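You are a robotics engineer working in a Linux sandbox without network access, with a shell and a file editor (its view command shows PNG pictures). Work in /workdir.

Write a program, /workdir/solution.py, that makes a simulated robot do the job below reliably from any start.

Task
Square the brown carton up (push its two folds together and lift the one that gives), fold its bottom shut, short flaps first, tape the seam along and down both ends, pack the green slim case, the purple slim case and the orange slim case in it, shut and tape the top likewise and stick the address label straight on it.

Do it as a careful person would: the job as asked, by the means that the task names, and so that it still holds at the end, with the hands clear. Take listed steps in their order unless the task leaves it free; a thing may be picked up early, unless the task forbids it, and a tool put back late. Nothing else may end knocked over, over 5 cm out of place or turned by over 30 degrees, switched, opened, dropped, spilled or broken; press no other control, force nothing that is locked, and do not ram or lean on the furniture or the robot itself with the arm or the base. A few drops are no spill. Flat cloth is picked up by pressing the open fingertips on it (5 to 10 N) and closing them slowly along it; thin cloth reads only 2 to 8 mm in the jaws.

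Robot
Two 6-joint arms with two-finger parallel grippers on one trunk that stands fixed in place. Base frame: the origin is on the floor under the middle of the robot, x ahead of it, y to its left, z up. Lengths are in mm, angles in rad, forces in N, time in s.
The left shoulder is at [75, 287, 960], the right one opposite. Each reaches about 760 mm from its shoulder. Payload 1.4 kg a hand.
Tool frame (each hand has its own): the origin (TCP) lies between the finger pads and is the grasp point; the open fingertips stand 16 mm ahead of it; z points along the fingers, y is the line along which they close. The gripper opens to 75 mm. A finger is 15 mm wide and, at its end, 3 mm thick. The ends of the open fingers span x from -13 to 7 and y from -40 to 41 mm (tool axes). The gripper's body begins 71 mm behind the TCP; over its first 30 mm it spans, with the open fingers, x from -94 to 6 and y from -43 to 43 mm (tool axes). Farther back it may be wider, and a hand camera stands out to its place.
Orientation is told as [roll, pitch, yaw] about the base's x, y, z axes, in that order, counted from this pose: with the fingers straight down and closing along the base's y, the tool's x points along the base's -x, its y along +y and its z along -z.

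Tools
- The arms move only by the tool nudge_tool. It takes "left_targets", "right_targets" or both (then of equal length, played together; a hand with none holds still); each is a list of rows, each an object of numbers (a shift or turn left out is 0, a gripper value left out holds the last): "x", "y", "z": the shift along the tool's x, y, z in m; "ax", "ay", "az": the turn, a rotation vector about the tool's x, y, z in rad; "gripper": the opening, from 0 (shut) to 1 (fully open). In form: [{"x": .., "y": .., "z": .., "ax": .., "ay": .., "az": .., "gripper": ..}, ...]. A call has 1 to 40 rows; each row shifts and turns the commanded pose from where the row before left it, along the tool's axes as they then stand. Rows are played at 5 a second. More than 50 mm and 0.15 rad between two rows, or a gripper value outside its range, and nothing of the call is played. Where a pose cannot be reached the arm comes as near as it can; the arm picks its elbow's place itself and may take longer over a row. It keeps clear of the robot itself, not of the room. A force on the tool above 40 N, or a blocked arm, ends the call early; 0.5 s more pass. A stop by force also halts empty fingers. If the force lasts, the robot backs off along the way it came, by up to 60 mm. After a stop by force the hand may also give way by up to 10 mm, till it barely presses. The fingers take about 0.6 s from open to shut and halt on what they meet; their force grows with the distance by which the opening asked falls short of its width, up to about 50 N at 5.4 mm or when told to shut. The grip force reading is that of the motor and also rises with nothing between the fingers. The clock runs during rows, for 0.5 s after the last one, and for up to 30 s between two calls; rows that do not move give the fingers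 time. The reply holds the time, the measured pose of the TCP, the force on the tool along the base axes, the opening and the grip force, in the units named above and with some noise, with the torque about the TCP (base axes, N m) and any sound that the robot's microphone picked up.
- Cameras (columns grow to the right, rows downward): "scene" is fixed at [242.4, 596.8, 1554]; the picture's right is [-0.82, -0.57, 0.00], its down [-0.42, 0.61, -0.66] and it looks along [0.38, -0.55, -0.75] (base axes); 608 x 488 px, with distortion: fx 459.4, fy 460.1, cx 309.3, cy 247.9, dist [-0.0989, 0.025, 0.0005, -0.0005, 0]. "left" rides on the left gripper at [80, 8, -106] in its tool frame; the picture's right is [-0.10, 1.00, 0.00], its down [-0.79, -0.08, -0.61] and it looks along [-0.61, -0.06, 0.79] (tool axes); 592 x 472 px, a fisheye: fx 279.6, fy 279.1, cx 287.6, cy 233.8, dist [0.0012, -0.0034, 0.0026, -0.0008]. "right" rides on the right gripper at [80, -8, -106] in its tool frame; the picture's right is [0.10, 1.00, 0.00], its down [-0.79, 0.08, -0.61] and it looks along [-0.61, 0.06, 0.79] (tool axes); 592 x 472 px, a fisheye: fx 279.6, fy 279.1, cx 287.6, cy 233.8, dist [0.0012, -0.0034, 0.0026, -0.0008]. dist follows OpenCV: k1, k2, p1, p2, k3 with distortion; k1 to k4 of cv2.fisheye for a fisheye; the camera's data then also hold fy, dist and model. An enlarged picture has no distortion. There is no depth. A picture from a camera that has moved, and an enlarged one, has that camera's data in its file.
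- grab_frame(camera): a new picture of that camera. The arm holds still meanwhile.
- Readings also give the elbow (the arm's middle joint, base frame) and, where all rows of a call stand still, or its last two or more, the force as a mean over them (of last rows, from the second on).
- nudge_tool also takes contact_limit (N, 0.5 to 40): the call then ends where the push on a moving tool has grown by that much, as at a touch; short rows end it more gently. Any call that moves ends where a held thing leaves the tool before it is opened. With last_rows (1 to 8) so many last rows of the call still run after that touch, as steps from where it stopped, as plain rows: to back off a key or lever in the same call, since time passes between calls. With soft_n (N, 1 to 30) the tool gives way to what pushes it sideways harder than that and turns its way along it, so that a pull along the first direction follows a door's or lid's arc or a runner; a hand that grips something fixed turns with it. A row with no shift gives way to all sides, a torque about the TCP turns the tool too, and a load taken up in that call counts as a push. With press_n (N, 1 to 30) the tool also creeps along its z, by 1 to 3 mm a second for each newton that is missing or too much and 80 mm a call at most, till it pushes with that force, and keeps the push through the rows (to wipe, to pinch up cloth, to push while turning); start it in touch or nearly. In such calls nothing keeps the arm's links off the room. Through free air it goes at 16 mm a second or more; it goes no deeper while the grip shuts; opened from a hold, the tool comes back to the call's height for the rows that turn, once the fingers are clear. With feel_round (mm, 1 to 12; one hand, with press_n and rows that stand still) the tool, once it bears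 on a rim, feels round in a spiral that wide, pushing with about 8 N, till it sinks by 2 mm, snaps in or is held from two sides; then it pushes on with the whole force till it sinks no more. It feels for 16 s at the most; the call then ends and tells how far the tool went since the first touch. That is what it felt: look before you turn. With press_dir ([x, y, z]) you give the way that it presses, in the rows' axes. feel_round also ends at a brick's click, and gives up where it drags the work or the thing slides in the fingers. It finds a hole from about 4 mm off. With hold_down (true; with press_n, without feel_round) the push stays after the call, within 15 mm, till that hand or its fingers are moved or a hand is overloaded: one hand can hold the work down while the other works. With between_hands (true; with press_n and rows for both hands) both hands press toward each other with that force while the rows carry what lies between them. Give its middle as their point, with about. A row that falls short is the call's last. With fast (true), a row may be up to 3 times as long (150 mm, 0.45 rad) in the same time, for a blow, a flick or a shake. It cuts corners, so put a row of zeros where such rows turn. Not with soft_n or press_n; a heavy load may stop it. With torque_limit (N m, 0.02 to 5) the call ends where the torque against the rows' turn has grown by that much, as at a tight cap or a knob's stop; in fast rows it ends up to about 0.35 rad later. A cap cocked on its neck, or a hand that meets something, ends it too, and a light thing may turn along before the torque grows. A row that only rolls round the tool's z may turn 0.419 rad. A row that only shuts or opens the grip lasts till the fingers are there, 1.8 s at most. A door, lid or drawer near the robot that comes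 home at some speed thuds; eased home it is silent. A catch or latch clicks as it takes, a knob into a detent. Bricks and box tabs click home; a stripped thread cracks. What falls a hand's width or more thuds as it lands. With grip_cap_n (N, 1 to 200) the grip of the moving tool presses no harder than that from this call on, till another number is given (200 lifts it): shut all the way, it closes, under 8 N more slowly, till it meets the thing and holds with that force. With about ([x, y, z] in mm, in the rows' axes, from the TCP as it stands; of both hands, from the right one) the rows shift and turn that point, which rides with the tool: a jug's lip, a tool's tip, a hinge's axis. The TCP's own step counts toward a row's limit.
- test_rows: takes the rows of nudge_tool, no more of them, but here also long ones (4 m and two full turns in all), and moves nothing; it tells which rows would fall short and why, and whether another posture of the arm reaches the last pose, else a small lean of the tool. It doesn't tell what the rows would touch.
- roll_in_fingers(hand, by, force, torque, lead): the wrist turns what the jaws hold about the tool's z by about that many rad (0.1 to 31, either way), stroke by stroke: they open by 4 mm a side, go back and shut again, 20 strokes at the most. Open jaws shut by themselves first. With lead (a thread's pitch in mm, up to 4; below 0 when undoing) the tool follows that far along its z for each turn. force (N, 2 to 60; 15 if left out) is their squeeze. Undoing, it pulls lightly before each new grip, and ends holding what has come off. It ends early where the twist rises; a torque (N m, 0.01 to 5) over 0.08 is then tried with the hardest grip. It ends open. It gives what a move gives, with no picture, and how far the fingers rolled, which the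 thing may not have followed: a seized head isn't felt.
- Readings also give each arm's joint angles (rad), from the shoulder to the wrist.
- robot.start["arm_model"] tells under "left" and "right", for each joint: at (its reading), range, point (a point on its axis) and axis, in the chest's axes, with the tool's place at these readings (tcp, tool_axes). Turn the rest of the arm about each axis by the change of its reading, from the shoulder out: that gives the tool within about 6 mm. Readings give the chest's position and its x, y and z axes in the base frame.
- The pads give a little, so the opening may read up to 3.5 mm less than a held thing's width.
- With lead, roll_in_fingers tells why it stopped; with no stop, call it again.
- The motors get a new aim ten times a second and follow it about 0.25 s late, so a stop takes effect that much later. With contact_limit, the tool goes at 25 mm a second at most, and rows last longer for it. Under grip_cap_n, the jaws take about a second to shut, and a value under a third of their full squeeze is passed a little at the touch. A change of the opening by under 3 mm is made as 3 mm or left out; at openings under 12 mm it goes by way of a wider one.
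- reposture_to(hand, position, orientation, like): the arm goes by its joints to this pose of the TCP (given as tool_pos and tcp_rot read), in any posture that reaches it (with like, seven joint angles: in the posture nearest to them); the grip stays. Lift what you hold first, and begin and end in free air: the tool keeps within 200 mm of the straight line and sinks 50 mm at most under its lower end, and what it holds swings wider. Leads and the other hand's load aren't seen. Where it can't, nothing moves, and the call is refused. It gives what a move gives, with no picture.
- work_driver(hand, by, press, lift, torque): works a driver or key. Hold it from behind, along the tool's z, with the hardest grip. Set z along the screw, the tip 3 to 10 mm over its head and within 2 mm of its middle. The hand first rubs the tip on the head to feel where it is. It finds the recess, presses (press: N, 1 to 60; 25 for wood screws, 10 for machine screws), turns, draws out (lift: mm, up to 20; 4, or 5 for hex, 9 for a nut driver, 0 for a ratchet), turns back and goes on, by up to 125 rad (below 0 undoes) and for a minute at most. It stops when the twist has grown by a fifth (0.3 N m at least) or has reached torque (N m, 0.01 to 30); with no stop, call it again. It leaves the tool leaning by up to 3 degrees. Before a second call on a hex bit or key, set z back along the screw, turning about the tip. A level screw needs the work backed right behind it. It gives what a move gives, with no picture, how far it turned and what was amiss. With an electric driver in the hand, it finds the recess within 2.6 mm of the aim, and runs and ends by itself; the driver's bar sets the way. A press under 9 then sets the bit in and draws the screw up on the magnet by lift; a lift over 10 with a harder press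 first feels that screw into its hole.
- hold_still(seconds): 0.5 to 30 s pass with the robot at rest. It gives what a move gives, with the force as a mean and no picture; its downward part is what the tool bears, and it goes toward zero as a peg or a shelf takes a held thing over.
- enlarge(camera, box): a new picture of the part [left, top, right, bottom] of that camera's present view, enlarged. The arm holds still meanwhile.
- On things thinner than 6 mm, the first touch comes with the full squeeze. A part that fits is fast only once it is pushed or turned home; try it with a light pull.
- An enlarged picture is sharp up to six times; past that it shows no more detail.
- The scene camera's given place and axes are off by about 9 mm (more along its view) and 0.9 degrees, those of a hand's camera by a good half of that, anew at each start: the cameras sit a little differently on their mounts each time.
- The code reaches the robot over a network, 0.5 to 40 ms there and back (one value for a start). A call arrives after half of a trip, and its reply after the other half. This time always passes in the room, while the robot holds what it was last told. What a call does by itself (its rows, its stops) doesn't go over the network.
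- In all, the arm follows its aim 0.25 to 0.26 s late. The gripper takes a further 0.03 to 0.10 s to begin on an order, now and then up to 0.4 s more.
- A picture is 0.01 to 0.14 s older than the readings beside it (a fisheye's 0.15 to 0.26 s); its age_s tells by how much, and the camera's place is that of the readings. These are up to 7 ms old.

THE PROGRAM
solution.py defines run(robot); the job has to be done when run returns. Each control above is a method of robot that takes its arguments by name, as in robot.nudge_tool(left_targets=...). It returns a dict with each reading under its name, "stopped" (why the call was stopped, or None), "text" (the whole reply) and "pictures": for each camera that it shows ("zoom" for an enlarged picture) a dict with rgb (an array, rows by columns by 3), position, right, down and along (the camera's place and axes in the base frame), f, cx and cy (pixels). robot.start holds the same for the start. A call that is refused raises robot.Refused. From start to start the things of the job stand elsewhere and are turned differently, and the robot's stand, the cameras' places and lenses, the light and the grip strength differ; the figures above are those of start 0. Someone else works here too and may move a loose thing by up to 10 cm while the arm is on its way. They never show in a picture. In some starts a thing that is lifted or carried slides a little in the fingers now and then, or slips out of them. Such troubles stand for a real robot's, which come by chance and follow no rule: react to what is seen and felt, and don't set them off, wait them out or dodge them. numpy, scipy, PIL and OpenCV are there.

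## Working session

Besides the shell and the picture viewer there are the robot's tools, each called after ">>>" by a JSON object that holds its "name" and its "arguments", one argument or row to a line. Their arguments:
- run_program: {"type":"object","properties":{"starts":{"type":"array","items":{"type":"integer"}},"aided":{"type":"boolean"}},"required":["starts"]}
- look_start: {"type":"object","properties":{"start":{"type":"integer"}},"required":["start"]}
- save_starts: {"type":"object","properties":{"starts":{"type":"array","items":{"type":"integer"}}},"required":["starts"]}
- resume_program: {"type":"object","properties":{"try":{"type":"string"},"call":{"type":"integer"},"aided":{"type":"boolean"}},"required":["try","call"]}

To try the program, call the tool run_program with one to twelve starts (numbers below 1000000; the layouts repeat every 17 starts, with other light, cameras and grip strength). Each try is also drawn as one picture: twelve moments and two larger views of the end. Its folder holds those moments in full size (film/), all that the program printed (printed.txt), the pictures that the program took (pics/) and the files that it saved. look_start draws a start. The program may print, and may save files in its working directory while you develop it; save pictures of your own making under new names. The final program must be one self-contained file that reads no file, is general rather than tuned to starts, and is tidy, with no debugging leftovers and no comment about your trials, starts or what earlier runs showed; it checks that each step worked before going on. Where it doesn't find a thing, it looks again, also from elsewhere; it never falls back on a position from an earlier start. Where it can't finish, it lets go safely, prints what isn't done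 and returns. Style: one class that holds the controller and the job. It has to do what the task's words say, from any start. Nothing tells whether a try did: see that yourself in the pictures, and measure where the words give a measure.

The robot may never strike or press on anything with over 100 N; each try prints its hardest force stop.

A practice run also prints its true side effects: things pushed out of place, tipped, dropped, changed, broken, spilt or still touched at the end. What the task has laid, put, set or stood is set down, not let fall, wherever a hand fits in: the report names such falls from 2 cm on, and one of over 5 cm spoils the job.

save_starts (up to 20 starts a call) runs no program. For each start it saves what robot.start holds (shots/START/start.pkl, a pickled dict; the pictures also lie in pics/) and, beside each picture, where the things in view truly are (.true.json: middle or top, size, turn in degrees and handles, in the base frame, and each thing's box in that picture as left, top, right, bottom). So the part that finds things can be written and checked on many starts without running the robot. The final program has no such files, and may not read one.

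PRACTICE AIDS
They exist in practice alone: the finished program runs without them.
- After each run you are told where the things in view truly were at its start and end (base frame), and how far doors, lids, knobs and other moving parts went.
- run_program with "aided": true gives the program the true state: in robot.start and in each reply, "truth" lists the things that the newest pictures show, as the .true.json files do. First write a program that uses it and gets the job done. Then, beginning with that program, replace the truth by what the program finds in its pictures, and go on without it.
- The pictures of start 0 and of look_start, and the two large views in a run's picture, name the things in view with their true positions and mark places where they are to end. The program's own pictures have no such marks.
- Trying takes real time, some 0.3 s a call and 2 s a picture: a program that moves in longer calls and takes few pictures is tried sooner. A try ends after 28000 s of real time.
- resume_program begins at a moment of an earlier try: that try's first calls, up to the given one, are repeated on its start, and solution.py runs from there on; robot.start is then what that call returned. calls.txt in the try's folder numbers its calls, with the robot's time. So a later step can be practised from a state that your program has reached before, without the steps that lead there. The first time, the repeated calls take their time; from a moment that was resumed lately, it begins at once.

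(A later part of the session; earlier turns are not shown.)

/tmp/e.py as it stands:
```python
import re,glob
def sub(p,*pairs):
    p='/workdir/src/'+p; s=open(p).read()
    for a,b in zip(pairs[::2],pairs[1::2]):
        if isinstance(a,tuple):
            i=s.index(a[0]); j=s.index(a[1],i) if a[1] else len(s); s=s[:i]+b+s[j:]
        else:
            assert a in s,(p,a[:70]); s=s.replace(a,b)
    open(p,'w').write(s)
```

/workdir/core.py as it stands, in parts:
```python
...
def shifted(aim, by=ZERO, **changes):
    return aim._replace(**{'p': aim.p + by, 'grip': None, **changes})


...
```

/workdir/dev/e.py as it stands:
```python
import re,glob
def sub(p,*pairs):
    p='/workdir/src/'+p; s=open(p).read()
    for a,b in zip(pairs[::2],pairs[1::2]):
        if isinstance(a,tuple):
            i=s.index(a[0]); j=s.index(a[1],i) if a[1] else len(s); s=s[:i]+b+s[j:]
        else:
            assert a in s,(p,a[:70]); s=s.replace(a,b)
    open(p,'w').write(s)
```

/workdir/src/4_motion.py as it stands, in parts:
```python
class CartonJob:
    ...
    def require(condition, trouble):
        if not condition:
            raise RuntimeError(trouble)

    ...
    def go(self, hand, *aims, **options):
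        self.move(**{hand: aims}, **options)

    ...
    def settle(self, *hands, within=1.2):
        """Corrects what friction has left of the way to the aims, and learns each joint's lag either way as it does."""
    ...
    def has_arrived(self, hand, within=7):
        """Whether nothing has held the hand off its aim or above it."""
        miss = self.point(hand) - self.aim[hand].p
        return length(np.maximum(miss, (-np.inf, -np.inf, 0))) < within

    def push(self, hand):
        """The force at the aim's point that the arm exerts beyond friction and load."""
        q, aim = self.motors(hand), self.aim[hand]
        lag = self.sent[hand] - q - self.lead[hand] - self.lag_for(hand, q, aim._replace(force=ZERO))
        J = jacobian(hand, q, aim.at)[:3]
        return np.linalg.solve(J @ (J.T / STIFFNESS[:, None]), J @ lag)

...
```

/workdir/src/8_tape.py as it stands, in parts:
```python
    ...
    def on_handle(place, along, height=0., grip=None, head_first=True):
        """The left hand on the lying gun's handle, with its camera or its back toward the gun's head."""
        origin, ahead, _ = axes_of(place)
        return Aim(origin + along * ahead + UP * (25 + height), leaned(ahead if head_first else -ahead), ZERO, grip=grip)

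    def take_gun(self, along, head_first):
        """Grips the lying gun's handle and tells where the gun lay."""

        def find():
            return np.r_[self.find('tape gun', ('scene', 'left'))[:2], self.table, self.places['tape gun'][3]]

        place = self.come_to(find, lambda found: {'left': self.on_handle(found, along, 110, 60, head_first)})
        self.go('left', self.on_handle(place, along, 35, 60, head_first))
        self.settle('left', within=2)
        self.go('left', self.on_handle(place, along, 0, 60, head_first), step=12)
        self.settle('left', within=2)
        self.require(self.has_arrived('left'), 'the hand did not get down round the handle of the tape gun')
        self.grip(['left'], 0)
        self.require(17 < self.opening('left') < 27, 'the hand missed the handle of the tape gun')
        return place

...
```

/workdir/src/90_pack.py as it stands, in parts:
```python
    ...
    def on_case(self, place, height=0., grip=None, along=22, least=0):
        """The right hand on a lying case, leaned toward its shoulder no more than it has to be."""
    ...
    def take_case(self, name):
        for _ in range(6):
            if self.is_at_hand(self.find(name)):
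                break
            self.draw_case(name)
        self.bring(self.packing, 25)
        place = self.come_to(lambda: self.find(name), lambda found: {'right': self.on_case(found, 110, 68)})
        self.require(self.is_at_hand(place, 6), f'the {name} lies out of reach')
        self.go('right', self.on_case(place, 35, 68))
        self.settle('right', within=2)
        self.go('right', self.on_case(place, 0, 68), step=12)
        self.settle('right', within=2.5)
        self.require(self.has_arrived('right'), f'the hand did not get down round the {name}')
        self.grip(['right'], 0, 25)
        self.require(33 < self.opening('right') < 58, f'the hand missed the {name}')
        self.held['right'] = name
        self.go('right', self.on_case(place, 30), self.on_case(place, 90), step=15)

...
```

```bash
cd /workdir/dev; python3 - <<'E'
from e import *
sub('4_motion.py','''    def push(self, hand):''','''    def straddle(self, hand, above, down, thing):
        """Lowers the open fingers round a thing; where one of them lands on it, tries a little to either side."""
        for aside in (0, 6, -6):
            for aim in above, down:
                self.go(hand, shifted(aim, aside * aim.R[:, 1], grip=aim.grip), step=12 if aim is down else 25)
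                self.settle(hand, within=2.3)
            if self.has_arrived(hand):
                return
        raise RuntimeError(f'the hand did not get down round the {thing}')

    def push(self, hand):''')
sub('8_tape.py',"""        self.go('left', self.on_handle(place, along, 35, 60, head_first))
        self.settle('left', within=2)
        self.go('left', self.on_handle(place, along, 0, 60, head_first), step=12)
        self.settle('left', within=2)
        self.require(self.has_arrived('left'), 'the hand did not get down round the handle of the tape gun')
""","""        self.straddle('left', *(self.on_handle(place, along, height, 60, head_first) for height in (35, 0)), 'tape gun')
""")
sub('90_pack.py',"""        self.go('right', self.on_case(place, 35, 68))
        self.settle('right', within=2)
        self.go('right', self.on_case(place, 0, 68), step=12)
        self.settle('right', within=2.5)
        self.require(self.has_arrived('right'), f'the hand did not get down round the {name}')
""","""        self.straddle('right', self.on_case(place, 35, 68), self.on_case(place, 0, 68), name)
""")
E
cd ..; python3 dev/build.py; cp dev/sol_full.py solution.py; cat solution.py
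python3 -c "
print({k%17:k for k in range(68,85)})"
```

```text
import sys; sys.path.insert(0,'/workdir/dev')
from h import *
DEEP[0]=0
def run(robot):
    full(robot)
{0: 68, 1: 69, 2: 70, 3: 71, 4: 72, 5: 73, 6: 74, 7: 75, 8: 76, 9: 77, 10: 78, 11: 79, 12: 80, 13: 81, 14: 82, 15: 83, 16: 84}
```

>>> {"name": "run_program", "arguments": {
  "starts": [68,69,70,71,72,73,75,77,78,80,81,84],
  "aided": true
}}

```text
start 68: the program ran to its end; ended at 1342 s after 896 calls; force stops 0; side effects: none; picture: runs/122_start68/film.png
truly, at the start (base frame, mm): brown carton middle [535.0, 235.0, 742.0], turned -90.0 degrees; green slim case middle [399.0, -202.0, 759.0], turned -61.0 degrees; brown carton inside top [490.0, 235.0, 828.0], turned -90.0 degrees; purple slim case middle [501.0, -175.0, 759.0], turned -90.0 degrees; orange slim case middle [604.0, -195.0, 759.0], turned 71.0 degrees; address label middle [705.0, -180.0, 815.0], turned -90.0 degrees; brown carton back bottom flap middle [441.0, 65.0, 752.0], turned to 0.0 degrees (shut 90.0, open 0.0); brown carton right bottom flap middle [445.0, 40.0, 745.0], turned to -0.0 degrees (shut 90.0, open 0.0); brown carton front bottom flap middle [441.0, 235.0, 742.0], turned to 0.0 degrees (shut 90.0, open 0.0); brown carton left bottom flap middle [445.0, 260.0, 749.0], turned to 0.0 degrees (shut 90.0, open 0.0); brown carton back wall middle [535.0, 65.0, 752.0], turned to 178.0 degrees (shut 90.0, open 0.0); brown carton left wall middle [535.0, 260.0, 749.0], turned to 2.0 degrees (shut 90.0, open 0.0); brown carton back top flap middle [629.0, 65.0, 752.0], turned to 0.0 degrees (shut 90.0, open 0.0); brown carton front top flap middle [629.0, 235.0, 742.0], turned to 0.0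 degrees (shut 90.0, open 0.0); brown carton left top flap middle [625.0, 260.0, 749.0], turned to 0.0 degrees (shut 90.0, open 0.0); label feeder middle [731.0, -180.0, 777.0], turned -90.0 degrees
truly, at the end (base frame, mm): brown carton middle [395.0, 137.0, 792.0], turned 31.0 degrees; address label middle [417.0, 96.0, 845.0], turned -62.0 degrees; brown carton left top flap middle [380.0, 26.0, 839.0], turned to 89.8 degrees (shut 90.0, open 0.0); brown carton left wall middle [343.0, 4.0, 792.0], turned to 90.7 degrees (shut 90.0, open 0.0); brown carton back top flap middle [460.0, 24.0, 843.0], turned to 89.7 degrees (shut 90.0, open 0.0); brown carton back wall middle [483.0, -13.0, 792.0], turned to 89.3 degrees (shut 90.0, open 0.0); brown carton front top flap middle [417.0, 100.0, 843.0], turned to 90.1 degrees (shut 90.0, open 0.0); red tape gun middle [552.0, 486.0, 769.0], turned 10.0 degrees
truly, parts that move: brown carton back bottom flap turns from 90 (shut) to 0 (open) degrees: 0 at the start, -5.9 to 90.2 on the way, 90 at the end; brown carton right bottom flap turns from 90 (shut) to 0 (open) degrees: -0 at the start, -0 to 122.2 on the way, 89.8 at the end; brown carton front bottom flap turns from 90 (shut) to 0 (open) degrees: 0 at the start, -6.4 to 90.3 on the way, 90 at the end; brown carton left bottom flap turns from 90 (shut) to 0 (open) degrees: 0 at the start, -0.5 to 112.2 on the way, 89.7 at the end; brown carton back wall turns from 90 (shut) to 0 (open) degrees: 178 at the start, 45 to 178 on the way, 89.3 at the end; brown carton left wall turns from 90 (shut) to 0 (open) degrees: 2 at the start, 2 to 135 on the way, 90.7 at the end; brown carton back top flap turns from 90 (shut) to 0 (open) degrees: 0 at the start, -7.2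 to 90.2 on the way, 89.7 at the end; brown carton front top flap turns from 90 (shut) to 0 (open) degrees: 0 at the start, -7.3 to 90.3 on the way, 90.1 at the end
The carton is packed, taped and labelled.

start 69: the program ran to its end; ended at 1522 s after 957 calls; force stops 1, the hardest at 40 N; side effects: none; picture: runs/122_start69/film.png
truly, at the start (base frame, mm): green slim case middle [240.0, -240.0, 759.0], turned -87.0 degrees; brown carton inside top [405.0, 193.0, 828.0], turned -86.0 degrees; purple slim case middle [324.0, -247.0, 759.0], turned -86.0 degrees; orange slim case middle [419.0, -191.0, 759.0], turned -74.0 degrees; address label middle [542.0, -197.0, 815.0], turned -119.0 degrees; brown carton back bottom flap middle [369.0, 20.0, 752.0], turned to 0.0 degrees (shut 90.0, open 0.0); brown carton front bottom flap middle [356.0, 190.0, 742.0], turned to 0.0 degrees (shut 90.0, open 0.0); brown carton right bottom flap middle [375.0, -4.0, 745.0], turned to -0.0 degrees (shut 90.0, open 0.0); brown carton left bottom flap middle [358.0, 215.0, 749.0], turned to 0.0 degrees (shut 90.0, open 0.0); brown carton back wall middle [462.0, 27.0, 752.0], turned to 178.0 degrees (shut 90.0, open 0.0); brown carton left wall middle [448.0, 222.0, 749.0], turned to 2.0 degrees (shut 90.0, open 0.0); label feeder middle [565.0, -210.0, 777.0], turned -119.0 degrees; brown carton back top flap middle [556.0, 34.0, 752.0], turned to 0.0 degrees (shut 90.0, open 0.0); brown carton front top flap middle [543.0, 204.0, 742.0], turned to 0.0 degrees (shut 90.0, open 0.0); brown carton left top flap middle [537.0, 229.0, 749.0], turned to 0.0 degrees (shut 90.0, open 0.0); leaflet middle [734.0, 108.0, 873.0], turned -89.0 degrees
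truly, at the end (base frame, mm): brown carton middle [353.0, 134.0, 792.0], turned 24.0 degrees; address label middle [354.0, 118.0, 845.0], turned -60.0 degrees; brown carton left top flap middle [325.0, 27.0, 839.0], turned to 89.8 degrees (shut 90.0, open 0.0); brown carton left wall middle [286.0, 9.0, 792.0], turned to 89.8 degrees (shut 90.0, open 0.0); brown carton back top flap middle [406.0, 15.0, 843.0], turned to 90.0 degrees (shut 90.0, open 0.0); brown carton back wall middle [423.0, -25.0, 792.0], turned to 90.2 degrees (shut 90.0, open 0.0); red tape gun middle [506.0, 445.0, 769.0], turned 17.0 degrees; label feeder middle [565.0, -210.0, 777.0], turned -119.0 degrees; brown carton front top flap middle [370.0, 94.0, 843.0], turned to 90.1 degrees (shut 90.0, open 0.0)
truly, parts that move: brown carton back bottom flap turns from 90 (shut) to 0 (open) degrees: 0 at the start, -5.4 to 90.3 on the way, 90.1 at the end; brown carton front bottom flap turns from 90 (shut) to 0 (open) degrees: 0 at the start, -6.1 to 90.3 on the way, 90 at the end; brown carton right bottom flap turns from 90 (shut) to 0 (open) degrees: -0 at the start, -0.1 to 122.4 on the way, 89.8 at the end; brown carton left bottom flap turns from 90 (shut) to 0 (open) degrees: 0 at the start, -0.3 to 114.5 on the way, 89.7 at the end; brown carton back wall turns from 90 (shut) to 0 (open) degrees: 178 at the start, 45 to 178 on the way, 90.2 at the end; brown carton left wall turns from 90 (shut) to 0 (open) degrees: 2 at the start, 2 to 135 on the way, 89.8 at the end; brown carton back top flap turns from 90 (shut) to 0 (open) degrees: 0 at the start, -6.2 to 90.3 on the way, 90 at the end; brown carton front top flap turns from 90 (shut) to 0 (open) degrees: 0 at the start, -5.7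 to 90.3 on the way, 90.1 at the end
Trouble: the arms were stopped: stopped in row 4 (left hand): the force on the tool passed its limit at 40 N (the readings are from after the stop); the commanded pose is now the measured one.
Trouble: the label does not lie straight on the carton.
Trouble: the label does not lie straight on the carton.
Trouble: the label does not lie straight on the carton.
Trouble: the label does not lie straight on the carton.
Not done: sticking the label on.

start 70: the program ran to its end; ended at 1403 s after 937 calls; force stops 0; side effects: none; picture: runs/122_start70/film.png
truly, at the start (base frame, mm): brown carton middle [356.0, 221.0, 742.0], turned -66.0 degrees; green slim case middle [278.0, -229.0, 759.0], turned -87.0 degrees; brown carton inside top [316.0, 202.0, 828.0], turned -66.0 degrees; purple slim case middle [351.0, -175.0, 759.0], turned -90.0 degrees; orange slim case middle [428.0, -169.0, 759.0], turned 81.0 degrees; address label middle [542.0, -159.0, 815.0], turned -107.0 degrees; brown carton back bottom flap middle [340.0, 27.0, 752.0], turned to 0.0 degrees (shut 90.0, open 0.0); brown carton right bottom flap middle [354.0, 6.0, 745.0], turned to -0.0 degrees (shut 90.0, open 0.0); brown carton back wall middle [426.0, 66.0, 752.0], turned to 178.0 degrees (shut 90.0, open 0.0); brown carton front bottom flap middle [271.0, 182.0, 742.0], turned to 0.0 degrees (shut 90.0, open 0.0); brown carton left bottom flap middle [264.0, 206.0, 749.0], turned to 0.0 degrees (shut 90.0, open 0.0); brown carton left wall middle [346.0, 243.0, 749.0], turned to 2.0 degrees (shut 90.0, open 0.0); label feeder middle [566.0, -167.0, 777.0], turned -107.0 degrees; brown carton back top flap middle [512.0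, 104.0, 752.0], turned to 0.0 degrees (shut 90.0, open 0.0); brown carton front top flap middle [442.0, 259.0, 742.0], turned to 0.0 degrees (shut 90.0, open 0.0); brown carton left top flap middle [428.0, 280.0, 749.0], turned to 0.0 degrees (shut 90.0, open 0.0)
truly, at the end (base frame, mm): brown carton middle [344.0, 151.0, 792.0], turned 31.0 degrees; address label middle [367.0, 123.0, 845.0], turned -63.0 degrees; brown carton left top flap middle [330.0, 41.0, 839.0], turned to 89.8 degrees (shut 90.0, open 0.0); brown carton left wall middle [293.0, 19.0, 792.0], turned to 90.1 degrees (shut 90.0, open 0.0); brown carton back top flap middle [411.0, 39.0, 844.0], turned to 89.3 degrees (shut 90.0, open 0.0); red tape gun middle [425.0, 492.0, 769.0], turned -3.0 degrees; brown carton back wall middle [433.0, 2.0, 792.0], turned to 89.9 degrees (shut 90.0, open 0.0); label feeder middle [566.0, -167.0, 777.0], turned -107.0 degrees; brown carton front top flap middle [367.0, 114.0, 843.0], turned to 90.0 degrees (shut 90.0, open 0.0); brown carton right top flap middle [447.0, 112.0, 839.0], turned to 89.8 degrees (shut 90.0, open 0.0)
truly, parts that move: brown carton back bottom flap turns from 90 (shut) to 0 (open) degrees: 0 at the start, -5.4 to 90.3 on the way, 90.1 at the end; brown carton right bottom flap turns from 90 (shut) to 0 (open) degrees: -0 at the start, -0.4 to 123.8 on the way, 89.8 at the end; brown carton back wall turns from 90 (shut) to 0 (open) degrees: 178 at the start, 45 to 178 on the way, 89.9 at the end; brown carton front bottom flap turns from 90 (shut) to 0 (open) degrees: 0 at the start, -6 to 90.3 on the way, 90 at the end; brown carton left bottom flap turns from 90 (shut) to 0 (open) degrees: 0 at the start, -0.4 to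 116.1 on the way, 89.7 at the end; brown carton left wall turns from 90 (shut) to 0 (open) degrees: 2 at the start, 2 to 135 on the way, 90.1 at the end; brown carton back top flap turns from 90 (shut) to 0 (open) degrees: 0 at the start, -6 to 90.3 on the way, 89.3 at the end; brown carton front top flap turns from 90 (shut) to 0 (open) degrees: 0 at the start, -6.4 to 90.3 on the way, 90 at the end
Trouble: the arms were stopped: stopped in row 6 (left hand): the held thing left the tool; the commanded pose is now the measured one.
The carton is packed, taped and labelled.

start 71: the program ran to its end; ended at 1315 s after 871 calls; force stops 0; side effects: none; picture: runs/122_start71/film.png
truly, at the start (base frame, mm): brown carton middle [466.0, 136.0, 742.0], turned -83.0 degrees; green slim case middle [365.0, -257.0, 759.0], turned -88.0 degrees; brown carton inside top [422.0, 130.0, 828.0], turned -83.0 degrees; purple slim case middle [467.0, -264.0, 759.0], turned -88.0 degrees; orange slim case middle [626.0, -216.0, 759.0], turned 99.0 degrees; address label middle [720.0, -280.0, 815.0], turned -88.0 degrees; brown carton front bottom flap middle [373.0, 124.0, 742.0], turned to 0.0 degrees (shut 90.0, open 0.0); brown carton left bottom flap middle [374.0, 150.0, 749.0], turned to 0.0 degrees (shut 90.0, open 0.0); brown carton back bottom flap middle [393.0, -44.0, 752.0], turned to 0.0 degrees (shut 90.0, open 0.0); brown carton left wall middle [463.0, 161.0, 749.0], turned to 2.0 degrees (shut 90.0, open 0.0); brown carton back wall middle [487.0, -33.0, 752.0], turned to 178.0 degrees (shut 90.0, open 0.0); brown carton left top flap middle [552.0, 172.0, 749.0], turned to 0.0 degrees (shut 90.0, open 0.0); brown carton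 front top flap middle [559.0, 147.0, 742.0], turned to 0.0 degrees (shut 90.0, open 0.0); brown carton back top flap middle [580.0, -22.0, 752.0], turned to 0.0 degrees (shut 90.0, open 0.0)
truly, at the end (base frame, mm): brown carton middle [374.0, 139.0, 792.0], turned 28.0 degrees; address label middle [396.0, 100.0, 845.0], turned -62.0 degrees; brown carton left top flap middle [354.0, 30.0, 839.0], turned to 89.9 degrees (shut 90.0, open 0.0); brown carton left wall middle [316.0, 10.0, 792.0], turned to 89.8 degrees (shut 90.0, open 0.0); brown carton back top flap middle [435.0, 23.0, 843.0], turned to 90.1 degrees (shut 90.0, open 0.0); brown carton back wall middle [455.0, -15.0, 792.0], turned to 90.2 degrees (shut 90.0, open 0.0); red tape gun middle [501.0, 386.0, 769.0], turned 15.0 degrees; brown carton front top flap middle [394.0, 100.0, 843.0], turned to 90.1 degrees (shut 90.0, open 0.0); brown carton right top flap middle [475.0, 94.0, 839.0], turned to 89.9 degrees (shut 90.0, open 0.0)
truly, parts that move: brown carton front bottom flap turns from 90 (shut) to 0 (open) degrees: 0 at the start, -6 to 90.3 on the way, 90 at the end; brown carton left bottom flap turns from 90 (shut) to 0 (open) degrees: 0 at the start, -1.1 to 113.5 on the way, 89.7 at the end; brown carton back bottom flap turns from 90 (shut) to 0 (open) degrees: 0 at the start, -5.8 to 90.3 on the way, 90 at the end; brown carton left wall turns from 90 (shut) to 0 (open) degrees: 2 at the start, 2 to 135 on the way, 89.8 at the end; brown carton back wall turns from 90 (shut) to 0 (open) degrees: 178 at the start, 45 to 178 on the way, 90.2 at the end; brown carton left top flap turns from 90 (shut) to 0 (open) degrees: 0 at the start, -0.8 to 116.7 on the way, 89.9 at the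 end; brown carton front top flap turns from 90 (shut) to 0 (open) degrees: 0 at the start, -5.9 to 90.3 on the way, 90.1 at the end; brown carton back top flap turns from 90 (shut) to 0 (open) degrees: 0 at the start, -6.2 to 90.3 on the way, 90.1 at the end
The carton is packed, taped and labelled.

start 72: the program ran to its end; ended at 1376 s after 906 calls; force stops 0; side effects: none; picture: runs/122_start72/film.png
truly, at the start (base frame, mm): brown carton middle [435.0, 235.0, 742.0], turned -90.0 degrees; green slim case middle [317.0, -175.0, 759.0], turned -90.0 degrees; brown carton inside top [390.0, 235.0, 828.0], turned -90.0 degrees; purple slim case middle [401.0, -175.0, 759.0], turned -90.0 degrees; orange slim case middle [485.0, -175.0, 759.0], turned -90.0 degrees; address label middle [605.0, -180.0, 815.0], turned -90.0 degrees; brown carton back bottom flap middle [341.0, 65.0, 752.0], turned to 0.0 degrees (shut 90.0, open 0.0); brown carton right bottom flap middle [345.0, 40.0, 745.0], turned to -0.0 degrees (shut 90.0, open 0.0); brown carton front bottom flap middle [341.0, 235.0, 742.0], turned to 0.0 degrees (shut 90.0, open 0.0); brown carton back wall middle [435.0, 65.0, 752.0], turned to 178.0 degrees (shut 90.0, open 0.0); brown carton left bottom flap middle [345.0, 260.0, 749.0], turned to 0.0 degrees (shut 90.0, open 0.0); brown carton right wall middle [435.0, 40.0, 745.0], turned to 2.0 degrees (shut 90.0, open 0.0); brown carton left wall middle [435.0, 260.0, 749.0], turned to 2.0 degrees (shut 90.0, open 0.0); brown carton back top flap middle [529.0, 65.0, 752.0], turned to 0.0 degrees (shut 90.0, open 0.0); brown carton front top flap middle [529.0, 235.0, 742.0], turned to 0.0 degrees (shut 90.0,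 open 0.0); brown carton left top flap middle [525.0, 260.0, 749.0], turned to 0.0 degrees (shut 90.0, open 0.0)
truly, at the end (base frame, mm): brown carton middle [354.0, 139.0, 792.0], turned 24.0 degrees; address label middle [369.0, 100.0, 845.0], turned -66.0 degrees; brown carton left top flap middle [327.0, 32.0, 839.0], turned to 89.9 degrees (shut 90.0, open 0.0); brown carton left wall middle [287.0, 14.0, 792.0], turned to 89.9 degrees (shut 90.0, open 0.0); brown carton back top flap middle [407.0, 20.0, 843.0], turned to 90.1 degrees (shut 90.0, open 0.0); brown carton back wall middle [425.0, -19.0, 792.0], turned to 90.1 degrees (shut 90.0, open 0.0); red tape gun middle [467.0, 482.0, 769.0], turned 10.0 degrees; brown carton front top flap middle [371.0, 100.0, 843.0], turned to 90.1 degrees (shut 90.0, open 0.0); brown carton right top flap middle [452.0, 88.0, 839.0], turned to 89.9 degrees (shut 90.0, open 0.0)
truly, parts that move: brown carton back bottom flap turns from 90 (shut) to 0 (open) degrees: 0 at the start, -6 to 90.3 on the way, 90 at the end; brown carton right bottom flap turns from 90 (shut) to 0 (open) degrees: -0 at the start, -0.1 to 124.2 on the way, 89.9 at the end; brown carton front bottom flap turns from 90 (shut) to 0 (open) degrees: 0 at the start, -5.8 to 90.3 on the way, 90 at the end; brown carton back wall turns from 90 (shut) to 0 (open) degrees: 178 at the start, 46 to 178 on the way, 90.1 at the end; brown carton left bottom flap turns from 90 (shut) to 0 (open) degrees: 0 at the start, -0.1 to 115.6 on the way, 89.7 at the end; brown carton right wall turns from 90 (shut) to 0 (open) degrees: 2 at the start, 2 to 134 on the way, 89.9 at the end; brown carton left wall turns from 90 (shut) to 0 (open) degrees: 2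 at the start, 2 to 134 on the way, 89.9 at the end; brown carton back top flap turns from 90 (shut) to 0 (open) degrees: 0 at the start, -6.3 to 90.3 on the way, 90.1 at the end
The carton is packed, taped and labelled.

start 73: the program ran to its end; ended at 1527 s after 1033 calls; force stops 0; side effects: none; picture: runs/122_start73/film.png
truly, at the start (base frame, mm): green slim case middle [329.0, -151.0, 759.0], turned -91.0 degrees; brown carton inside top [445.0, 247.0, 828.0], turned -98.0 degrees; purple slim case middle [409.0, -195.0, 759.0], turned -92.0 degrees; orange slim case middle [487.0, -152.0, 759.0], turned -88.0 degrees; address label middle [595.0, -195.0, 815.0], turned -56.0 degrees; brown carton back bottom flap middle [373.0, 86.0, 752.0], turned to 0.0 degrees (shut 90.0, open 0.0); brown carton right bottom flap middle [374.0, 60.0, 745.0], turned to -0.0 degrees (shut 90.0, open 0.0); brown carton front bottom flap middle [396.0, 254.0, 742.0], turned to 0.0 degrees (shut 90.0, open 0.0); brown carton left bottom flap middle [403.0, 278.0, 749.0], turned to 0.0 degrees (shut 90.0, open 0.0); brown carton right wall middle [463.0, 48.0, 745.0], turned to 2.0 degrees (shut 90.0, open 0.0); brown carton back wall middle [466.0, 73.0, 752.0], turned to 178.0 degrees (shut 90.0, open 0.0); brown carton left wall middle [492.0, 267.0, 749.0], turned to 2.0 degrees (shut 90.0, open 0.0); label feeder middle [616.0, -181.0, 777.0], turned -56.0 degrees; brown carton back top flap middle [559.0, 61.0, 752.0], turned to 0.0 degrees (shut 90.0, open 0.0); brown carton front top flap middle [582.0, 229.0, 742.0], turned to 0.0 degrees (shut 90.0, open 0.0); brown carton left top flap middle [581.0, 255.0, 749.0], turned to 0.0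 degrees (shut 90.0, open 0.0)
truly, at the end (base frame, mm): brown carton middle [360.0, 138.0, 792.0], turned 24.0 degrees; address label middle [378.0, 96.0, 845.0], turned -67.0 degrees; brown carton left top flap middle [332.0, 31.0, 839.0], turned to 89.9 degrees (shut 90.0, open 0.0); brown carton left wall middle [293.0, 14.0, 792.0], turned to 89.6 degrees (shut 90.0, open 0.0); brown carton back top flap middle [413.0, 19.0, 843.0], turned to 90.1 degrees (shut 90.0, open 0.0); brown carton back wall middle [431.0, -21.0, 792.0], turned to 90.4 degrees (shut 90.0, open 0.0); red tape gun middle [485.0, 510.0, 769.0], turned 17.0 degrees; brown carton front top flap middle [377.0, 98.0, 843.0], turned to 90.2 degrees (shut 90.0, open 0.0); label feeder middle [616.0, -181.0, 777.0], turned -56.0 degrees; brown carton right top flap middle [458.0, 86.0, 839.0], turned to 89.9 degrees (shut 90.0, open 0.0)
truly, parts that move: brown carton back bottom flap turns from 90 (shut) to 0 (open) degrees: 0 at the start, -6.3 to 90.3 on the way, 90.1 at the end; brown carton right bottom flap turns from 90 (shut) to 0 (open) degrees: -0 at the start, -0.1 to 122.6 on the way, 89.8 at the end; brown carton front bottom flap turns from 90 (shut) to 0 (open) degrees: 0 at the start, -6.4 to 90.3 on the way, 90 at the end; brown carton left bottom flap turns from 90 (shut) to 0 (open) degrees: 0 at the start, -0.1 to 113.1 on the way, 89.7 at the end; brown carton right wall turns from 90 (shut) to 0 (open) degrees: 2 at the start, 2 to 133.1 on the way, 89.6 at the end; brown carton back wall turns from 90 (shut) to 0 (open) degrees: 178 at the start, 46.9 to 178 on the way, 90.4 at the end; brown carton left wall turns from 90 (shut) to 0 (open) degrees: 2 at the start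, 2 to 133.1 on the way, 89.6 at the end; brown carton back top flap turns from 90 (shut) to 0 (open) degrees: 0 at the start, -6.8 to 90.3 on the way, 90.1 at the end
Trouble: the roller lost the carton.
The carton is packed, taped and labelled.

start 75: the program ran to its end; ended at 1290 s after 851 calls; force stops 0; side effects: none; picture: runs/122_start75/film.png
truly, at the start (base frame, mm): brown carton middle [429.0, 213.0, 742.0], turned -95.0 degrees; green slim case middle [267.0, -225.0, 759.0], turned -90.0 degrees; brown carton inside top [385.0, 217.0, 828.0], turned -95.0 degrees; purple slim case middle [351.0, -225.0, 759.0], turned -90.0 degrees; orange slim case middle [435.0, -225.0, 759.0], turned -90.0 degrees; address label middle [555.0, -230.0, 815.0], turned -90.0 degrees; brown carton back bottom flap middle [320.0, 53.0, 752.0], turned to 0.0 degrees (shut 90.0, open 0.0); brown carton right bottom flap middle [322.0, 28.0, 745.0], turned to -0.0 degrees (shut 90.0, open 0.0); brown carton front bottom flap middle [336.0, 222.0, 742.0], turned to 0.0 degrees (shut 90.0, open 0.0); brown carton left bottom flap middle [342.0, 247.0, 749.0], turned to 0.0 degrees (shut 90.0, open 0.0); brown carton back wall middle [413.0, 44.0, 752.0], turned to 178.0 degrees (shut 90.0, open 0.0); brown carton right wall middle [411.0, 19.0, 745.0], turned to 2.0 degrees (shut 90.0, open 0.0); brown carton left wall middle [432.0, 238.0, 749.0], turned to 2.0 degrees (shut 90.0, open 0.0); brown carton back top flap middle [507.0, 35.0, 752.0], turned to 0.0 degrees (shut 90.0, open 0.0); brown carton front top flap middle [523.0, 204.0, 742.0], turned to 0.0 degrees (shut 90.0, open 0.0); brown carton left top flap middle [521.0, 230.0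, 749.0], turned to 0.0 degrees (shut 90.0, open 0.0)
truly, at the end (base frame, mm): brown carton middle [356.0, 139.0, 792.0], turned 23.0 degrees; address label middle [375.0, 102.0, 845.0], turned -65.0 degrees; red tape gun middle [413.0, 438.0, 769.0], turned 13.0 degrees; brown carton left top flap middle [327.0, 33.0, 839.0], turned to 89.9 degrees (shut 90.0, open 0.0); brown carton back top flap middle [408.0, 19.0, 843.0], turned to 90.1 degrees (shut 90.0, open 0.0); brown carton left wall middle [287.0, 15.0, 792.0], turned to 89.5 degrees (shut 90.0, open 0.0); brown carton back wall middle [424.0, -21.0, 792.0], turned to 90.5 degrees (shut 90.0, open 0.0); label feeder middle [581.0, -230.0, 777.0], turned -90.0 degrees; brown carton front top flap middle [373.0, 99.0, 843.0], turned to 90.1 degrees (shut 90.0, open 0.0); brown carton right top flap middle [453.0, 86.0, 839.0], turned to 89.9 degrees (shut 90.0, open 0.0)
truly, parts that move: brown carton back bottom flap turns from 90 (shut) to 0 (open) degrees: 0 at the start, -7.3 to 90 on the way, 89.9 at the end; brown carton right bottom flap turns from 90 (shut) to 0 (open) degrees: -0 at the start, -0.8 to 123.6 on the way, 89.8 at the end; brown carton front bottom flap turns from 90 (shut) to 0 (open) degrees: 0 at the start, -7.2 to 90.3 on the way, 90 at the end; brown carton left bottom flap turns from 90 (shut) to 0 (open) degrees: 0 at the start, -0.4 to 115.2 on the way, 89.7 at the end; brown carton back wall turns from 90 (shut) to 0 (open) degrees: 178 at the start, 45 to 178 on the way, 90.5 at the end; brown carton right wall turns from 90 (shut) to 0 (open) degrees: 2 at the start, 2 to 135 on the way, 89.5 at the end; brown carton left wall turns from 90 (shut) to 0 (open) degrees: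 2 at the start, 2 to 135 on the way, 89.5 at the end; brown carton back top flap turns from 90 (shut) to 0 (open) degrees: 0 at the start, -5.9 to 90.3 on the way, 90.1 at the end
The carton is packed, taped and labelled.

start 77: the program ran to its end; ended at 1298 s after 856 calls; force stops 0; side effects: none; picture: runs/122_start77/film.png
truly, at the start (base frame, mm): brown carton middle [520.0, 156.0, 742.0], turned -117.0 degrees; green slim case middle [353.0, -253.0, 759.0], turned -96.0 degrees; brown carton inside top [480.0, 176.0, 828.0], turned -117.0 degrees; purple slim case middle [445.0, -263.0, 759.0], turned -79.0 degrees; orange slim case middle [582.0, -227.0, 759.0], turned -90.0 degrees; address label middle [727.0, -215.0, 815.0], turned -111.0 degrees; brown carton back bottom flap middle [358.0, 48.0, 752.0], turned to 0.0 degrees (shut 90.0, open 0.0); brown carton right bottom flap middle [350.0, 24.0, 745.0], turned to -0.0 degrees (shut 90.0, open 0.0); brown carton back wall middle [441.0, 5.0, 752.0], turned to 178.0 degrees (shut 90.0, open 0.0); brown carton front bottom flap middle [436.0, 199.0, 742.0], turned to 0.0 degrees (shut 90.0, open 0.0); brown carton right wall middle [429.0, -17.0, 745.0], turned to 2.0 degrees (shut 90.0, open 0.0); brown carton left bottom flap middle [451.0, 220.0, 749.0], turned to 0.0 degrees (shut 90.0, open 0.0); brown carton left wall middle [531.0, 178.0, 749.0], turned to 2.0 degrees (shut 90.0, open 0.0); brown carton back top flap middle [524.0, -38.0, 752.0], turned to 0.0 degrees (shut 90.0, open 0.0); brown carton front top flap middle [603.0, 113.0, 742.0], turned to 0.0 degrees (shut 90.0, open 0.0); brown carton left top flap middle [611.0, 137.0, 749.0], turned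 to 0.0 degrees (shut 90.0, open 0.0)
truly, at the end (base frame, mm): brown carton middle [355.0, 141.0, 792.0], turned 26.0 degrees; address label middle [374.0, 105.0, 845.0], turned -62.0 degrees; brown carton left top flap middle [332.0, 33.0, 839.0], turned to 89.9 degrees (shut 90.0, open 0.0); brown carton left wall middle [293.0, 14.0, 792.0], turned to 89.7 degrees (shut 90.0, open 0.0); brown carton back top flap middle [413.0, 24.0, 843.0], turned to 90.1 degrees (shut 90.0, open 0.0); brown carton back wall middle [432.0, -15.0, 792.0], turned to 90.3 degrees (shut 90.0, open 0.0); brown carton front top flap middle [374.0, 102.0, 843.0], turned to 90.2 degrees (shut 90.0, open 0.0); brown carton right top flap middle [455.0, 93.0, 839.0], turned to 89.9 degrees (shut 90.0, open 0.0)
truly, parts that move: brown carton back bottom flap turns from 90 (shut) to 0 (open) degrees: 0 at the start, -7.5 to 90.3 on the way, 90 at the end; brown carton right bottom flap turns from 90 (shut) to 0 (open) degrees: -0 at the start, -0 to 124.3 on the way, 89.8 at the end; brown carton back wall turns from 90 (shut) to 0 (open) degrees: 178 at the start, 45 to 178 on the way, 90.3 at the end; brown carton front bottom flap turns from 90 (shut) to 0 (open) degrees: 0 at the start, -6.7 to 90.3 on the way, 90 at the end; brown carton right wall turns from 90 (shut) to 0 (open) degrees: 2 at the start, 2 to 135 on the way, 89.7 at the end; brown carton left bottom flap turns from 90 (shut) to 0 (open) degrees: 0 at the start, -0.9 to 116.8 on the way, 89.7 at the end; brown carton left wall turns from 90 (shut) to 0 (open) degrees: 2 at the start, 2 to 135 on the way, 89.7 at the end; brown carton back top flap turns from 90 (shut) to 0 (open) degrees: 0 at the start, -6.8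 to 90.3 on the way, 90.1 at the end
The carton is packed, taped and labelled.

start 78: the program ran to its end; ended at 1401 s after 929 calls; force stops 0; side effects: none; picture: runs/122_start78/film.png
truly, at the start (base frame, mm): brown carton middle [504.0, 167.0, 742.0], turned -113.0 degrees; green slim case middle [377.0, -252.0, 759.0], turned 94.0 degrees; brown carton inside top [463.0, 184.0, 828.0], turned -113.0 degrees; purple slim case middle [458.0, -203.0, 759.0], turned -85.0 degrees; orange slim case middle [538.0, -222.0, 759.0], turned -88.0 degrees; address label middle [625.0, -260.0, 815.0], turned -83.0 degrees; brown carton back bottom flap middle [352.0, 47.0, 752.0], turned to 0.0 degrees (shut 90.0, open 0.0); brown carton right bottom flap middle [346.0, 22.0, 745.0], turned to -0.0 degrees (shut 90.0, open 0.0); brown carton front bottom flap middle [418.0, 203.0, 742.0], turned to 0.0 degrees (shut 90.0, open 0.0); brown carton right wall middle [429.0, -13.0, 745.0], turned to 2.0 degrees (shut 90.0, open 0.0); brown carton left bottom flap middle [431.0, 225.0, 749.0], turned to 0.0 degrees (shut 90.0, open 0.0); brown carton back wall middle [439.0, 11.0, 752.0], turned to 178.0 degrees (shut 90.0, open 0.0); brown carton right top flap middle [512.0, -47.0, 745.0], turned to -0.0 degrees (shut 90.0, open 0.0); brown carton back top flap middle [525.0, -26.0, 752.0], turned to 0.0 degrees (shut 90.0, open 0.0); brown carton left wall middle [514.0, 190.0, 749.0], turned to 2.0 degrees (shut 90.0, open 0.0); label feeder middle [651.0, -257.0, 777.0], turned -83.0 degrees
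truly, at the end (base frame, mm): brown carton middle [344.0, 145.0, 792.0], turned 28.0 degrees; address label middle [363.0, 108.0, 845.0], turned -63.0 degrees; brown carton left top flap middle [323.0, 36.0, 839.0], turned to 89.9 degrees (shut 90.0, open 0.0); brown carton left wall middle [285.0, 16.0, 792.0], turned to 90.0 degrees (shut 90.0, open 0.0); brown carton back top flap middle [404.0, 29.0, 843.0], turned to 90.1 degrees (shut 90.0, open 0.0); brown carton back wall middle [424.0, -9.0, 792.0], turned to 90.0 degrees (shut 90.0, open 0.0); brown carton front top flap middle [364.0, 107.0, 843.0], turned to 90.1 degrees (shut 90.0, open 0.0); brown carton right top flap middle [445.0, 100.0, 839.0], turned to 89.9 degrees (shut 90.0, open 0.0)
truly, parts that move: brown carton back bottom flap turns from 90 (shut) to 0 (open) degrees: 0 at the start, -5.1 to 90.3 on the way, 90.1 at the end; brown carton right bottom flap turns from 90 (shut) to 0 (open) degrees: -0 at the start, -0 to 123.3 on the way, 89.8 at the end; brown carton front bottom flap turns from 90 (shut) to 0 (open) degrees: 0 at the start, -5.9 to 90.3 on the way, 90 at the end; brown carton right wall turns from 90 (shut) to 0 (open) degrees: 2 at the start, 2 to 135 on the way, 90 at the end; brown carton left bottom flap turns from 90 (shut) to 0 (open) degrees: 0 at the start, -0.3 to 115.2 on the way, 89.7 at the end; brown carton back wall turns from 90 (shut) to 0 (open) degrees: 178 at the start, 45 to 178 on the way, 90 at the end; brown carton right top flap turns from 90 (shut) to 0 (open) degrees: -0 at the start, -4.8 to 114.4 on the way, 89.9 at the end; brown carton back top flap turns from 90 (shut) to 0 (open) degrees: 0 at the start, -5.5 to 90.3 on the way, 90.1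 at the end
Trouble: the hand missed the purple case.
The carton is packed, taped and labelled.

start 80: the program ran to its end; ended at 1432 s after 962 calls; force stops 0; side effects: none; picture: runs/122_start80/film.png
truly, at the start (base frame, mm): brown carton middle [471.0, 208.0, 742.0], turned -73.0 degrees; green slim case middle [318.0, -255.0, 759.0], turned 87.0 degrees; brown carton inside top [428.0, 195.0, 828.0], turned -73.0 degrees; purple slim case middle [437.0, -316.0, 759.0], turned -121.0 degrees; orange slim case middle [492.0, -133.0, 759.0], turned 26.0 degrees; address label middle [651.0, -179.0, 815.0], turned -50.0 degrees; brown carton front bottom flap middle [381.0, 181.0, 742.0], turned to 0.0 degrees (shut 90.0, open 0.0); brown carton back bottom flap middle [431.0, 18.0, 752.0], turned to 0.0 degrees (shut 90.0, open 0.0); brown carton left bottom flap middle [378.0, 206.0, 749.0], turned to 0.0 degrees (shut 90.0, open 0.0); brown carton left wall middle [464.0, 232.0, 749.0], turned to 2.0 degrees (shut 90.0, open 0.0); brown carton back wall middle [520.0, 45.0, 752.0], turned to 178.0 degrees (shut 90.0, open 0.0); brown carton left top flap middle [550.0, 258.0, 749.0], turned to 0.0 degrees (shut 90.0, open 0.0); brown carton front top flap middle [561.0, 235.0, 742.0], turned to 0.0 degrees (shut 90.0, open 0.0); brown carton back top flap middle [610.0, 73.0, 752.0], turned to 0.0 degrees (shut 90.0, open 0.0); label feeder middle [671.0, -162.0, 777.0], turned -50.0 degrees
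truly, at the end (base frame, mm): brown carton middle [357.0, 123.0, 792.0], turned 22.0 degrees; address label middle [370.0, 79.0, 845.0], turned -68.0 degrees; brown carton left top flap middle [325.0, 16.0, 839.0], turned to 89.9 degrees (shut 90.0, open 0.0); brown carton back top flap middle [404.0, 1.0, 843.0], turned to 90.1 degrees (shut 90.0, open 0.0); brown carton left wall middle [285.0, 0.0, 792.0], turned to 90.2 degrees (shut 90.0, open 0.0); brown carton back wall middle [420.0, -39.0, 792.0], turned to 89.8 degrees (shut 90.0, open 0.0); red tape gun middle [497.0, 500.0, 769.0], turned 19.0 degrees; brown carton front top flap middle [373.0, 83.0, 843.0], turned to 90.2 degrees (shut 90.0, open 0.0); brown carton right top flap middle [452.0, 68.0, 839.0], turned to 89.9 degrees (shut 90.0, open 0.0)
truly, parts that move: brown carton front bottom flap turns from 90 (shut) to 0 (open) degrees: 0 at the start, -7.9 to 90.3 on the way, 90 at the end; brown carton back bottom flap turns from 90 (shut) to 0 (open) degrees: 0 at the start, -7.5 to 90.3 on the way, 90 at the end; brown carton left bottom flap turns from 90 (shut) to 0 (open) degrees: 0 at the start, -0.4 to 113.3 on the way, 89.7 at the end; brown carton left wall turns from 90 (shut) to 0 (open) degrees: 2 at the start, 2 to 135 on the way, 90.2 at the end; brown carton back wall turns from 90 (shut) to 0 (open) degrees: 178 at the start, 45 to 178 on the way, 89.8 at the end; brown carton left top flap turns from 90 (shut) to 0 (open) degrees: 0 at the start, -1.4 to 116 on the way, 89.9 at the end; brown carton front top flap turns from 90 (shut) to 0 (open) degrees: 0 at the start, -7.5 to 90.3 on the way, 90.2 at the end; brown carton back top flap turns from 90 (shut) to 0 (open) degrees: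 0 at the start, -7.5 to 90.3 on the way, 90.1 at the end
The carton is packed, taped and labelled.

start 81: the program ran to its end; ended at 1222 s after 902 calls; force stops 0; side effects: none; picture: runs/122_start81/film.png
truly, at the start (base frame, mm): brown carton middle [527.0, 230.0, 742.0], turned -101.0 degrees; green slim case middle [343.0, -290.0, 759.0], turned 97.0 degrees; brown carton inside top [483.0, 239.0, 828.0], turned -101.0 degrees; purple slim case middle [433.0, -161.0, 759.0], turned -79.0 degrees; orange slim case middle [541.0, -141.0, 759.0], turned -85.0 degrees; address label middle [626.0, -148.0, 815.0], turned -90.0 degrees; brown carton back bottom flap middle [401.0, 82.0, 752.0], turned to 0.0 degrees (shut 90.0, open 0.0); brown carton right bottom flap middle [400.0, 57.0, 745.0], turned to -0.0 degrees (shut 90.0, open 0.0); brown carton front bottom flap middle [435.0, 249.0, 742.0], turned to 0.0 degrees (shut 90.0, open 0.0); brown carton left bottom flap middle [443.0, 272.0, 749.0], turned to 0.0 degrees (shut 90.0, open 0.0); brown carton back wall middle [493.0, 63.0, 752.0], turned to 178.0 degrees (shut 90.0, open 0.0); brown carton right wall middle [488.0, 39.0, 745.0], turned to 2.0 degrees (shut 90.0, open 0.0); brown carton left wall middle [531.0, 255.0, 749.0], turned to 2.0 degrees (shut 90.0, open 0.0); brown carton back top flap middle [585.0, 45.0, 752.0], turned to 0.0 degrees (shut 90.0, open 0.0); brown carton front top flap middle [618.0, 212.0, 742.0], turned to 0.0 degrees (shut 90.0, open 0.0); brown carton left top flap middle [620.0, 237.0, 749.0], turned to 0.0 degrees (shut 90.0, open 0.0)
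truly, at the end (base frame, mm): brown carton middle [385.0, 131.0, 792.0], turned -1.0 degrees; green slim case middle [400.0, 103.0, 766.0], turned -1.0 degrees; purple slim case middle [399.0, -15.0, 766.0], turned 179.0 degrees; orange slim case middle [541.0, -141.0, 759.0], turned -85.0 degrees; address label middle [628.0, -148.0, 815.0], turned -89.0 degrees; brown carton back top flap middle [383.0, -44.0, 886.0], turned to -1.4 degrees (shut 90.0, open 0.0); brown carton left top flap middle [271.0, 46.0, 882.0], turned to -1.4 degrees (shut 90.0, open 0.0); brown carton back wall middle [383.0, -43.0, 792.0], turned to 90.2 degrees (shut 90.0, open 0.0); brown carton left wall middle [272.0, 46.0, 792.0], turned to 89.8 degrees (shut 90.0, open 0.0); brown carton front top flap middle [385.0, 132.0, 886.0], turned to -1.3 degrees (shut 90.0, open 0.0); brown carton right top flap middle [497.0, 43.0, 882.0], turned to -1.4 degrees (shut 90.0, open 0.0); brown carton left bottom flap middle [315.0, 45.0, 745.0], turned to 89.7 degrees (shut 90.0, open 0.0)
truly, parts that move: brown carton back bottom flap turns from 90 (shut) to 0 (open) degrees: 0 at the start, -6.6 to 90.3 on the way, 90 at the end; brown carton right bottom flap turns from 90 (shut) to 0 (open) degrees: -0 at the start, -0.2 to 121.2 on the way, 89.8 at the end; brown carton front bottom flap turns from 90 (shut) to 0 (open) degrees: 0 at the start, -5.8 to 90.3 on the way, 90 at the end; brown carton left bottom flap turns from 90 (shut) to 0 (open) degrees: 0 at the start, 0 to 113.9 on the way, 89.7 at the end; brown carton back wall turns from 90 (shut) to 0 (open) degrees: 178 at the start, 45.6 to 178 on the way, 90.2 at the end; brown carton right wall turns from 90 (shut) to 0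 (open) degrees: 2 at the start, 2 to 134.4 on the way, 89.8 at the end; brown carton left wall turns from 90 (shut) to 0 (open) degrees: 2 at the start, 2 to 134.4 on the way, 89.8 at the end; brown carton back top flap turns from 90 (shut) to 0 (open) degrees: 0 at the start, -6.8 to 6.9 on the way, -1.4 at the end
Trouble: the hand did not get down round the orange case.
Trouble: the hand did not get down round the orange case.
Trouble: the hand did not get down round the orange case.
Trouble: the hand did not get down round the orange case.
Not done: packing the cases, shutting and taping the top, sticking the label on.

start 84: the program ran to its end; ended at 1354 s after 906 calls; force stops 0; side effects: none; picture: runs/122_start84/film.png
truly, at the start (base frame, mm): brown carton middle [485.0, 185.0, 742.0], turned -90.0 degrees; green slim case middle [367.0, -225.0, 759.0], turned -90.0 degrees; brown carton inside top [440.0, 185.0, 828.0], turned -90.0 degrees; purple slim case middle [451.0, -225.0, 759.0], turned -90.0 degrees; orange slim case middle [535.0, -225.0, 759.0], turned -90.0 degrees; address label middle [655.0, -230.0, 815.0], turned -90.0 degrees; brown carton back bottom flap middle [391.0, 15.0, 752.0], turned to 0.0 degrees (shut 90.0, open 0.0); brown carton front bottom flap middle [391.0, 185.0, 742.0], turned to 0.0 degrees (shut 90.0, open 0.0); brown carton left bottom flap middle [395.0, 210.0, 749.0], turned to 0.0 degrees (shut 90.0, open 0.0); brown carton back wall middle [485.0, 15.0, 752.0], turned to 178.0 degrees (shut 90.0, open 0.0); brown carton left wall middle [485.0, 210.0, 749.0], turned to 2.0 degrees (shut 90.0, open 0.0); brown carton back top flap middle [579.0, 15.0, 752.0], turned to 0.0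 degrees (shut 90.0, open 0.0); brown carton front top flap middle [579.0, 185.0, 742.0], turned to 0.0 degrees (shut 90.0, open 0.0); brown carton left top flap middle [575.0, 210.0, 749.0], turned to 0.0 degrees (shut 90.0, open 0.0)
truly, at the end (base frame, mm): brown carton middle [393.0, 120.0, 792.0], turned 28.0 degrees; address label middle [405.0, 79.0, 845.0], turned -63.0 degrees; brown carton left top flap middle [373.0, 12.0, 839.0], turned to 89.9 degrees (shut 90.0, open 0.0); brown carton left wall middle [335.0, -9.0, 792.0], turned to 89.8 degrees (shut 90.0, open 0.0); brown carton back top flap middle [454.0, 5.0, 843.0], turned to 90.1 degrees (shut 90.0, open 0.0); brown carton back wall middle [474.0, -33.0, 792.0], turned to 90.2 degrees (shut 90.0, open 0.0); red tape gun middle [522.0, 433.0, 769.0], turned 10.0 degrees; brown carton front top flap middle [413.0, 82.0, 843.0], turned to 90.2 degrees (shut 90.0, open 0.0)
truly, parts that move: brown carton back bottom flap turns from 90 (shut) to 0 (open) degrees: 0 at the start, -6.1 to 90.3 on the way, 90.1 at the end; brown carton front bottom flap turns from 90 (shut) to 0 (open) degrees: 0 at the start, -5.3 to 90.3 on the way, 90 at the end; brown carton left bottom flap turns from 90 (shut) to 0 (open) degrees: 0 at the start, -0.8 to 115.9 on the way, 89.7 at the end; brown carton back wall turns from 90 (shut) to 0 (open) degrees: 178 at the start, 45 to 178 on the way, 90.2 at the end; brown carton left wall turns from 90 (shut) to 0 (open) degrees: 2 at the start, 2 to 135 on the way, 89.8 at the end; brown carton back top flap turns from 90 (shut) to 0 (open) degrees: 0 at the start, -6.8 to 90.3 on the way, 90.1 at the end; brown carton front top flap turns from 90 (shut) to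 0 (open) degrees: 0 at the start, -6.8 to 90.3 on the way, 90.2 at the end; brown carton left top flap turns from 90 (shut) to 0 (open) degrees: 0 at the start, -1.7 to 121.3 on the way, 89.9 at the end
The carton is packed, taped and labelled.
```

```bash
cd /workdir
for k in 69 70 73 78 81; do echo "== $k"; grep -v "^CK\|^spot\|^follow" runs/122_start$k/log.txt | cut -c1-210; done
```

```text
== 69
  #396>> stopped in row 4 (left hand): the force on the tool passed its limit at 40 N (the readings are from after the stop); the commanded pose is now the measured one
ERR #396 the arms were stopped: stopped in row 4 (left hand): the force on the tool passed its limit at 40 N (the readings are from after the stop); the commanded pose is now the measured one ['turn_over:1516',
  #502>> the right forearm leant on something, up to 4 N
  #503>> the right forearm leant on something, up to 4 N
ERR #849 the label does not lie straight on the carton ['label:1789'] TRUE [388,54,792,24] B l90 r90 f90 b90 sq90 T l90 r90 f90 b90
ERR #875 the label does not lie straight on the carton ['label:1789'] TRUE [388,54,792,24] B l90 r90 f90 b90 sq90 T l90 r90 f90 b90
ERR #901 the label does not lie straight on the carton ['label:1789'] TRUE [388,54,792,24] B l90 r90 f90 b90 sq90 T l90 r90 f90 b90
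ERR #927 the label does not lie straight on the carton ['label:1789'] TRUE [388,54,792,24] B l90 r90 f90 b90 sq90 T l90 r90 f90 b90
== 70
  #295>> stopped in row 6 (left hand): the held thing left the tool; the commanded pose is now the measured one
ERR #295 the arms were stopped: stopped in row 6 (left hand): the held thing left the tool; the commanded pose is now the measured one ['seal:1492', 'fetch_gun:1316', 'go:713', 'move:36', 'move:695'] TRUE [381,
  #560>> the right forearm leant on something, up to 6 N
  #561>> the right forearm leant on something, up to 6 N
  #569>> the right forearm leant on something, up to 6 N
  #872>> the right wrist leant on something, up to 5 N
== 73
ERR #334 the roller lost the carton ['tape_far_end:1442', 'lay:1367', '_ro:105', 'roll:1349'] TRUE [385,49,877,24] B l90 r90 f90 b90 sq90 T l0 r1 f1 b8
  #662>> the right forearm leant on something, up to 5 N
  #663>> the right forearm leant on something, up to 5 N
== 78
ERR #487 the hand missed the purple case ['take_case:1594'] TRUE [382,32,792,-2] B l90 r90 f90 b90 sq90 T l-2 r1 f1 b1
== 81
  #535>> the right forearm leant on something, up to 4 N
ERR #603 the hand did not get down round the orange case ['take_case:1592', 'straddle:752'] TRUE [392,55,792,-2] B l90 r90 f90 b90 sq90 T l-2 r-1 f-0 b-1
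ERR #708 the hand did not get down round the orange case ['take_case:1592', 'straddle:752'] TRUE [384,44,792,-1] B l90 r90 f90 b90 sq90 T l-1 r-1 f-1 b-1
ERR #788 the hand did not get down round the orange case ['take_case:1592', 'straddle:752'] TRUE [384,44,792,-1] B l90 r90 f90 b90 sq90 T l-1 r-1 f-1 b-1
ERR #868 the hand did not get down round the orange case ['take_case:1592', 'straddle:752'] TRUE [384,44,792,-1] B l90 r90 f90 b90 sq90 T l-1 r-1 f-1 b-1
```

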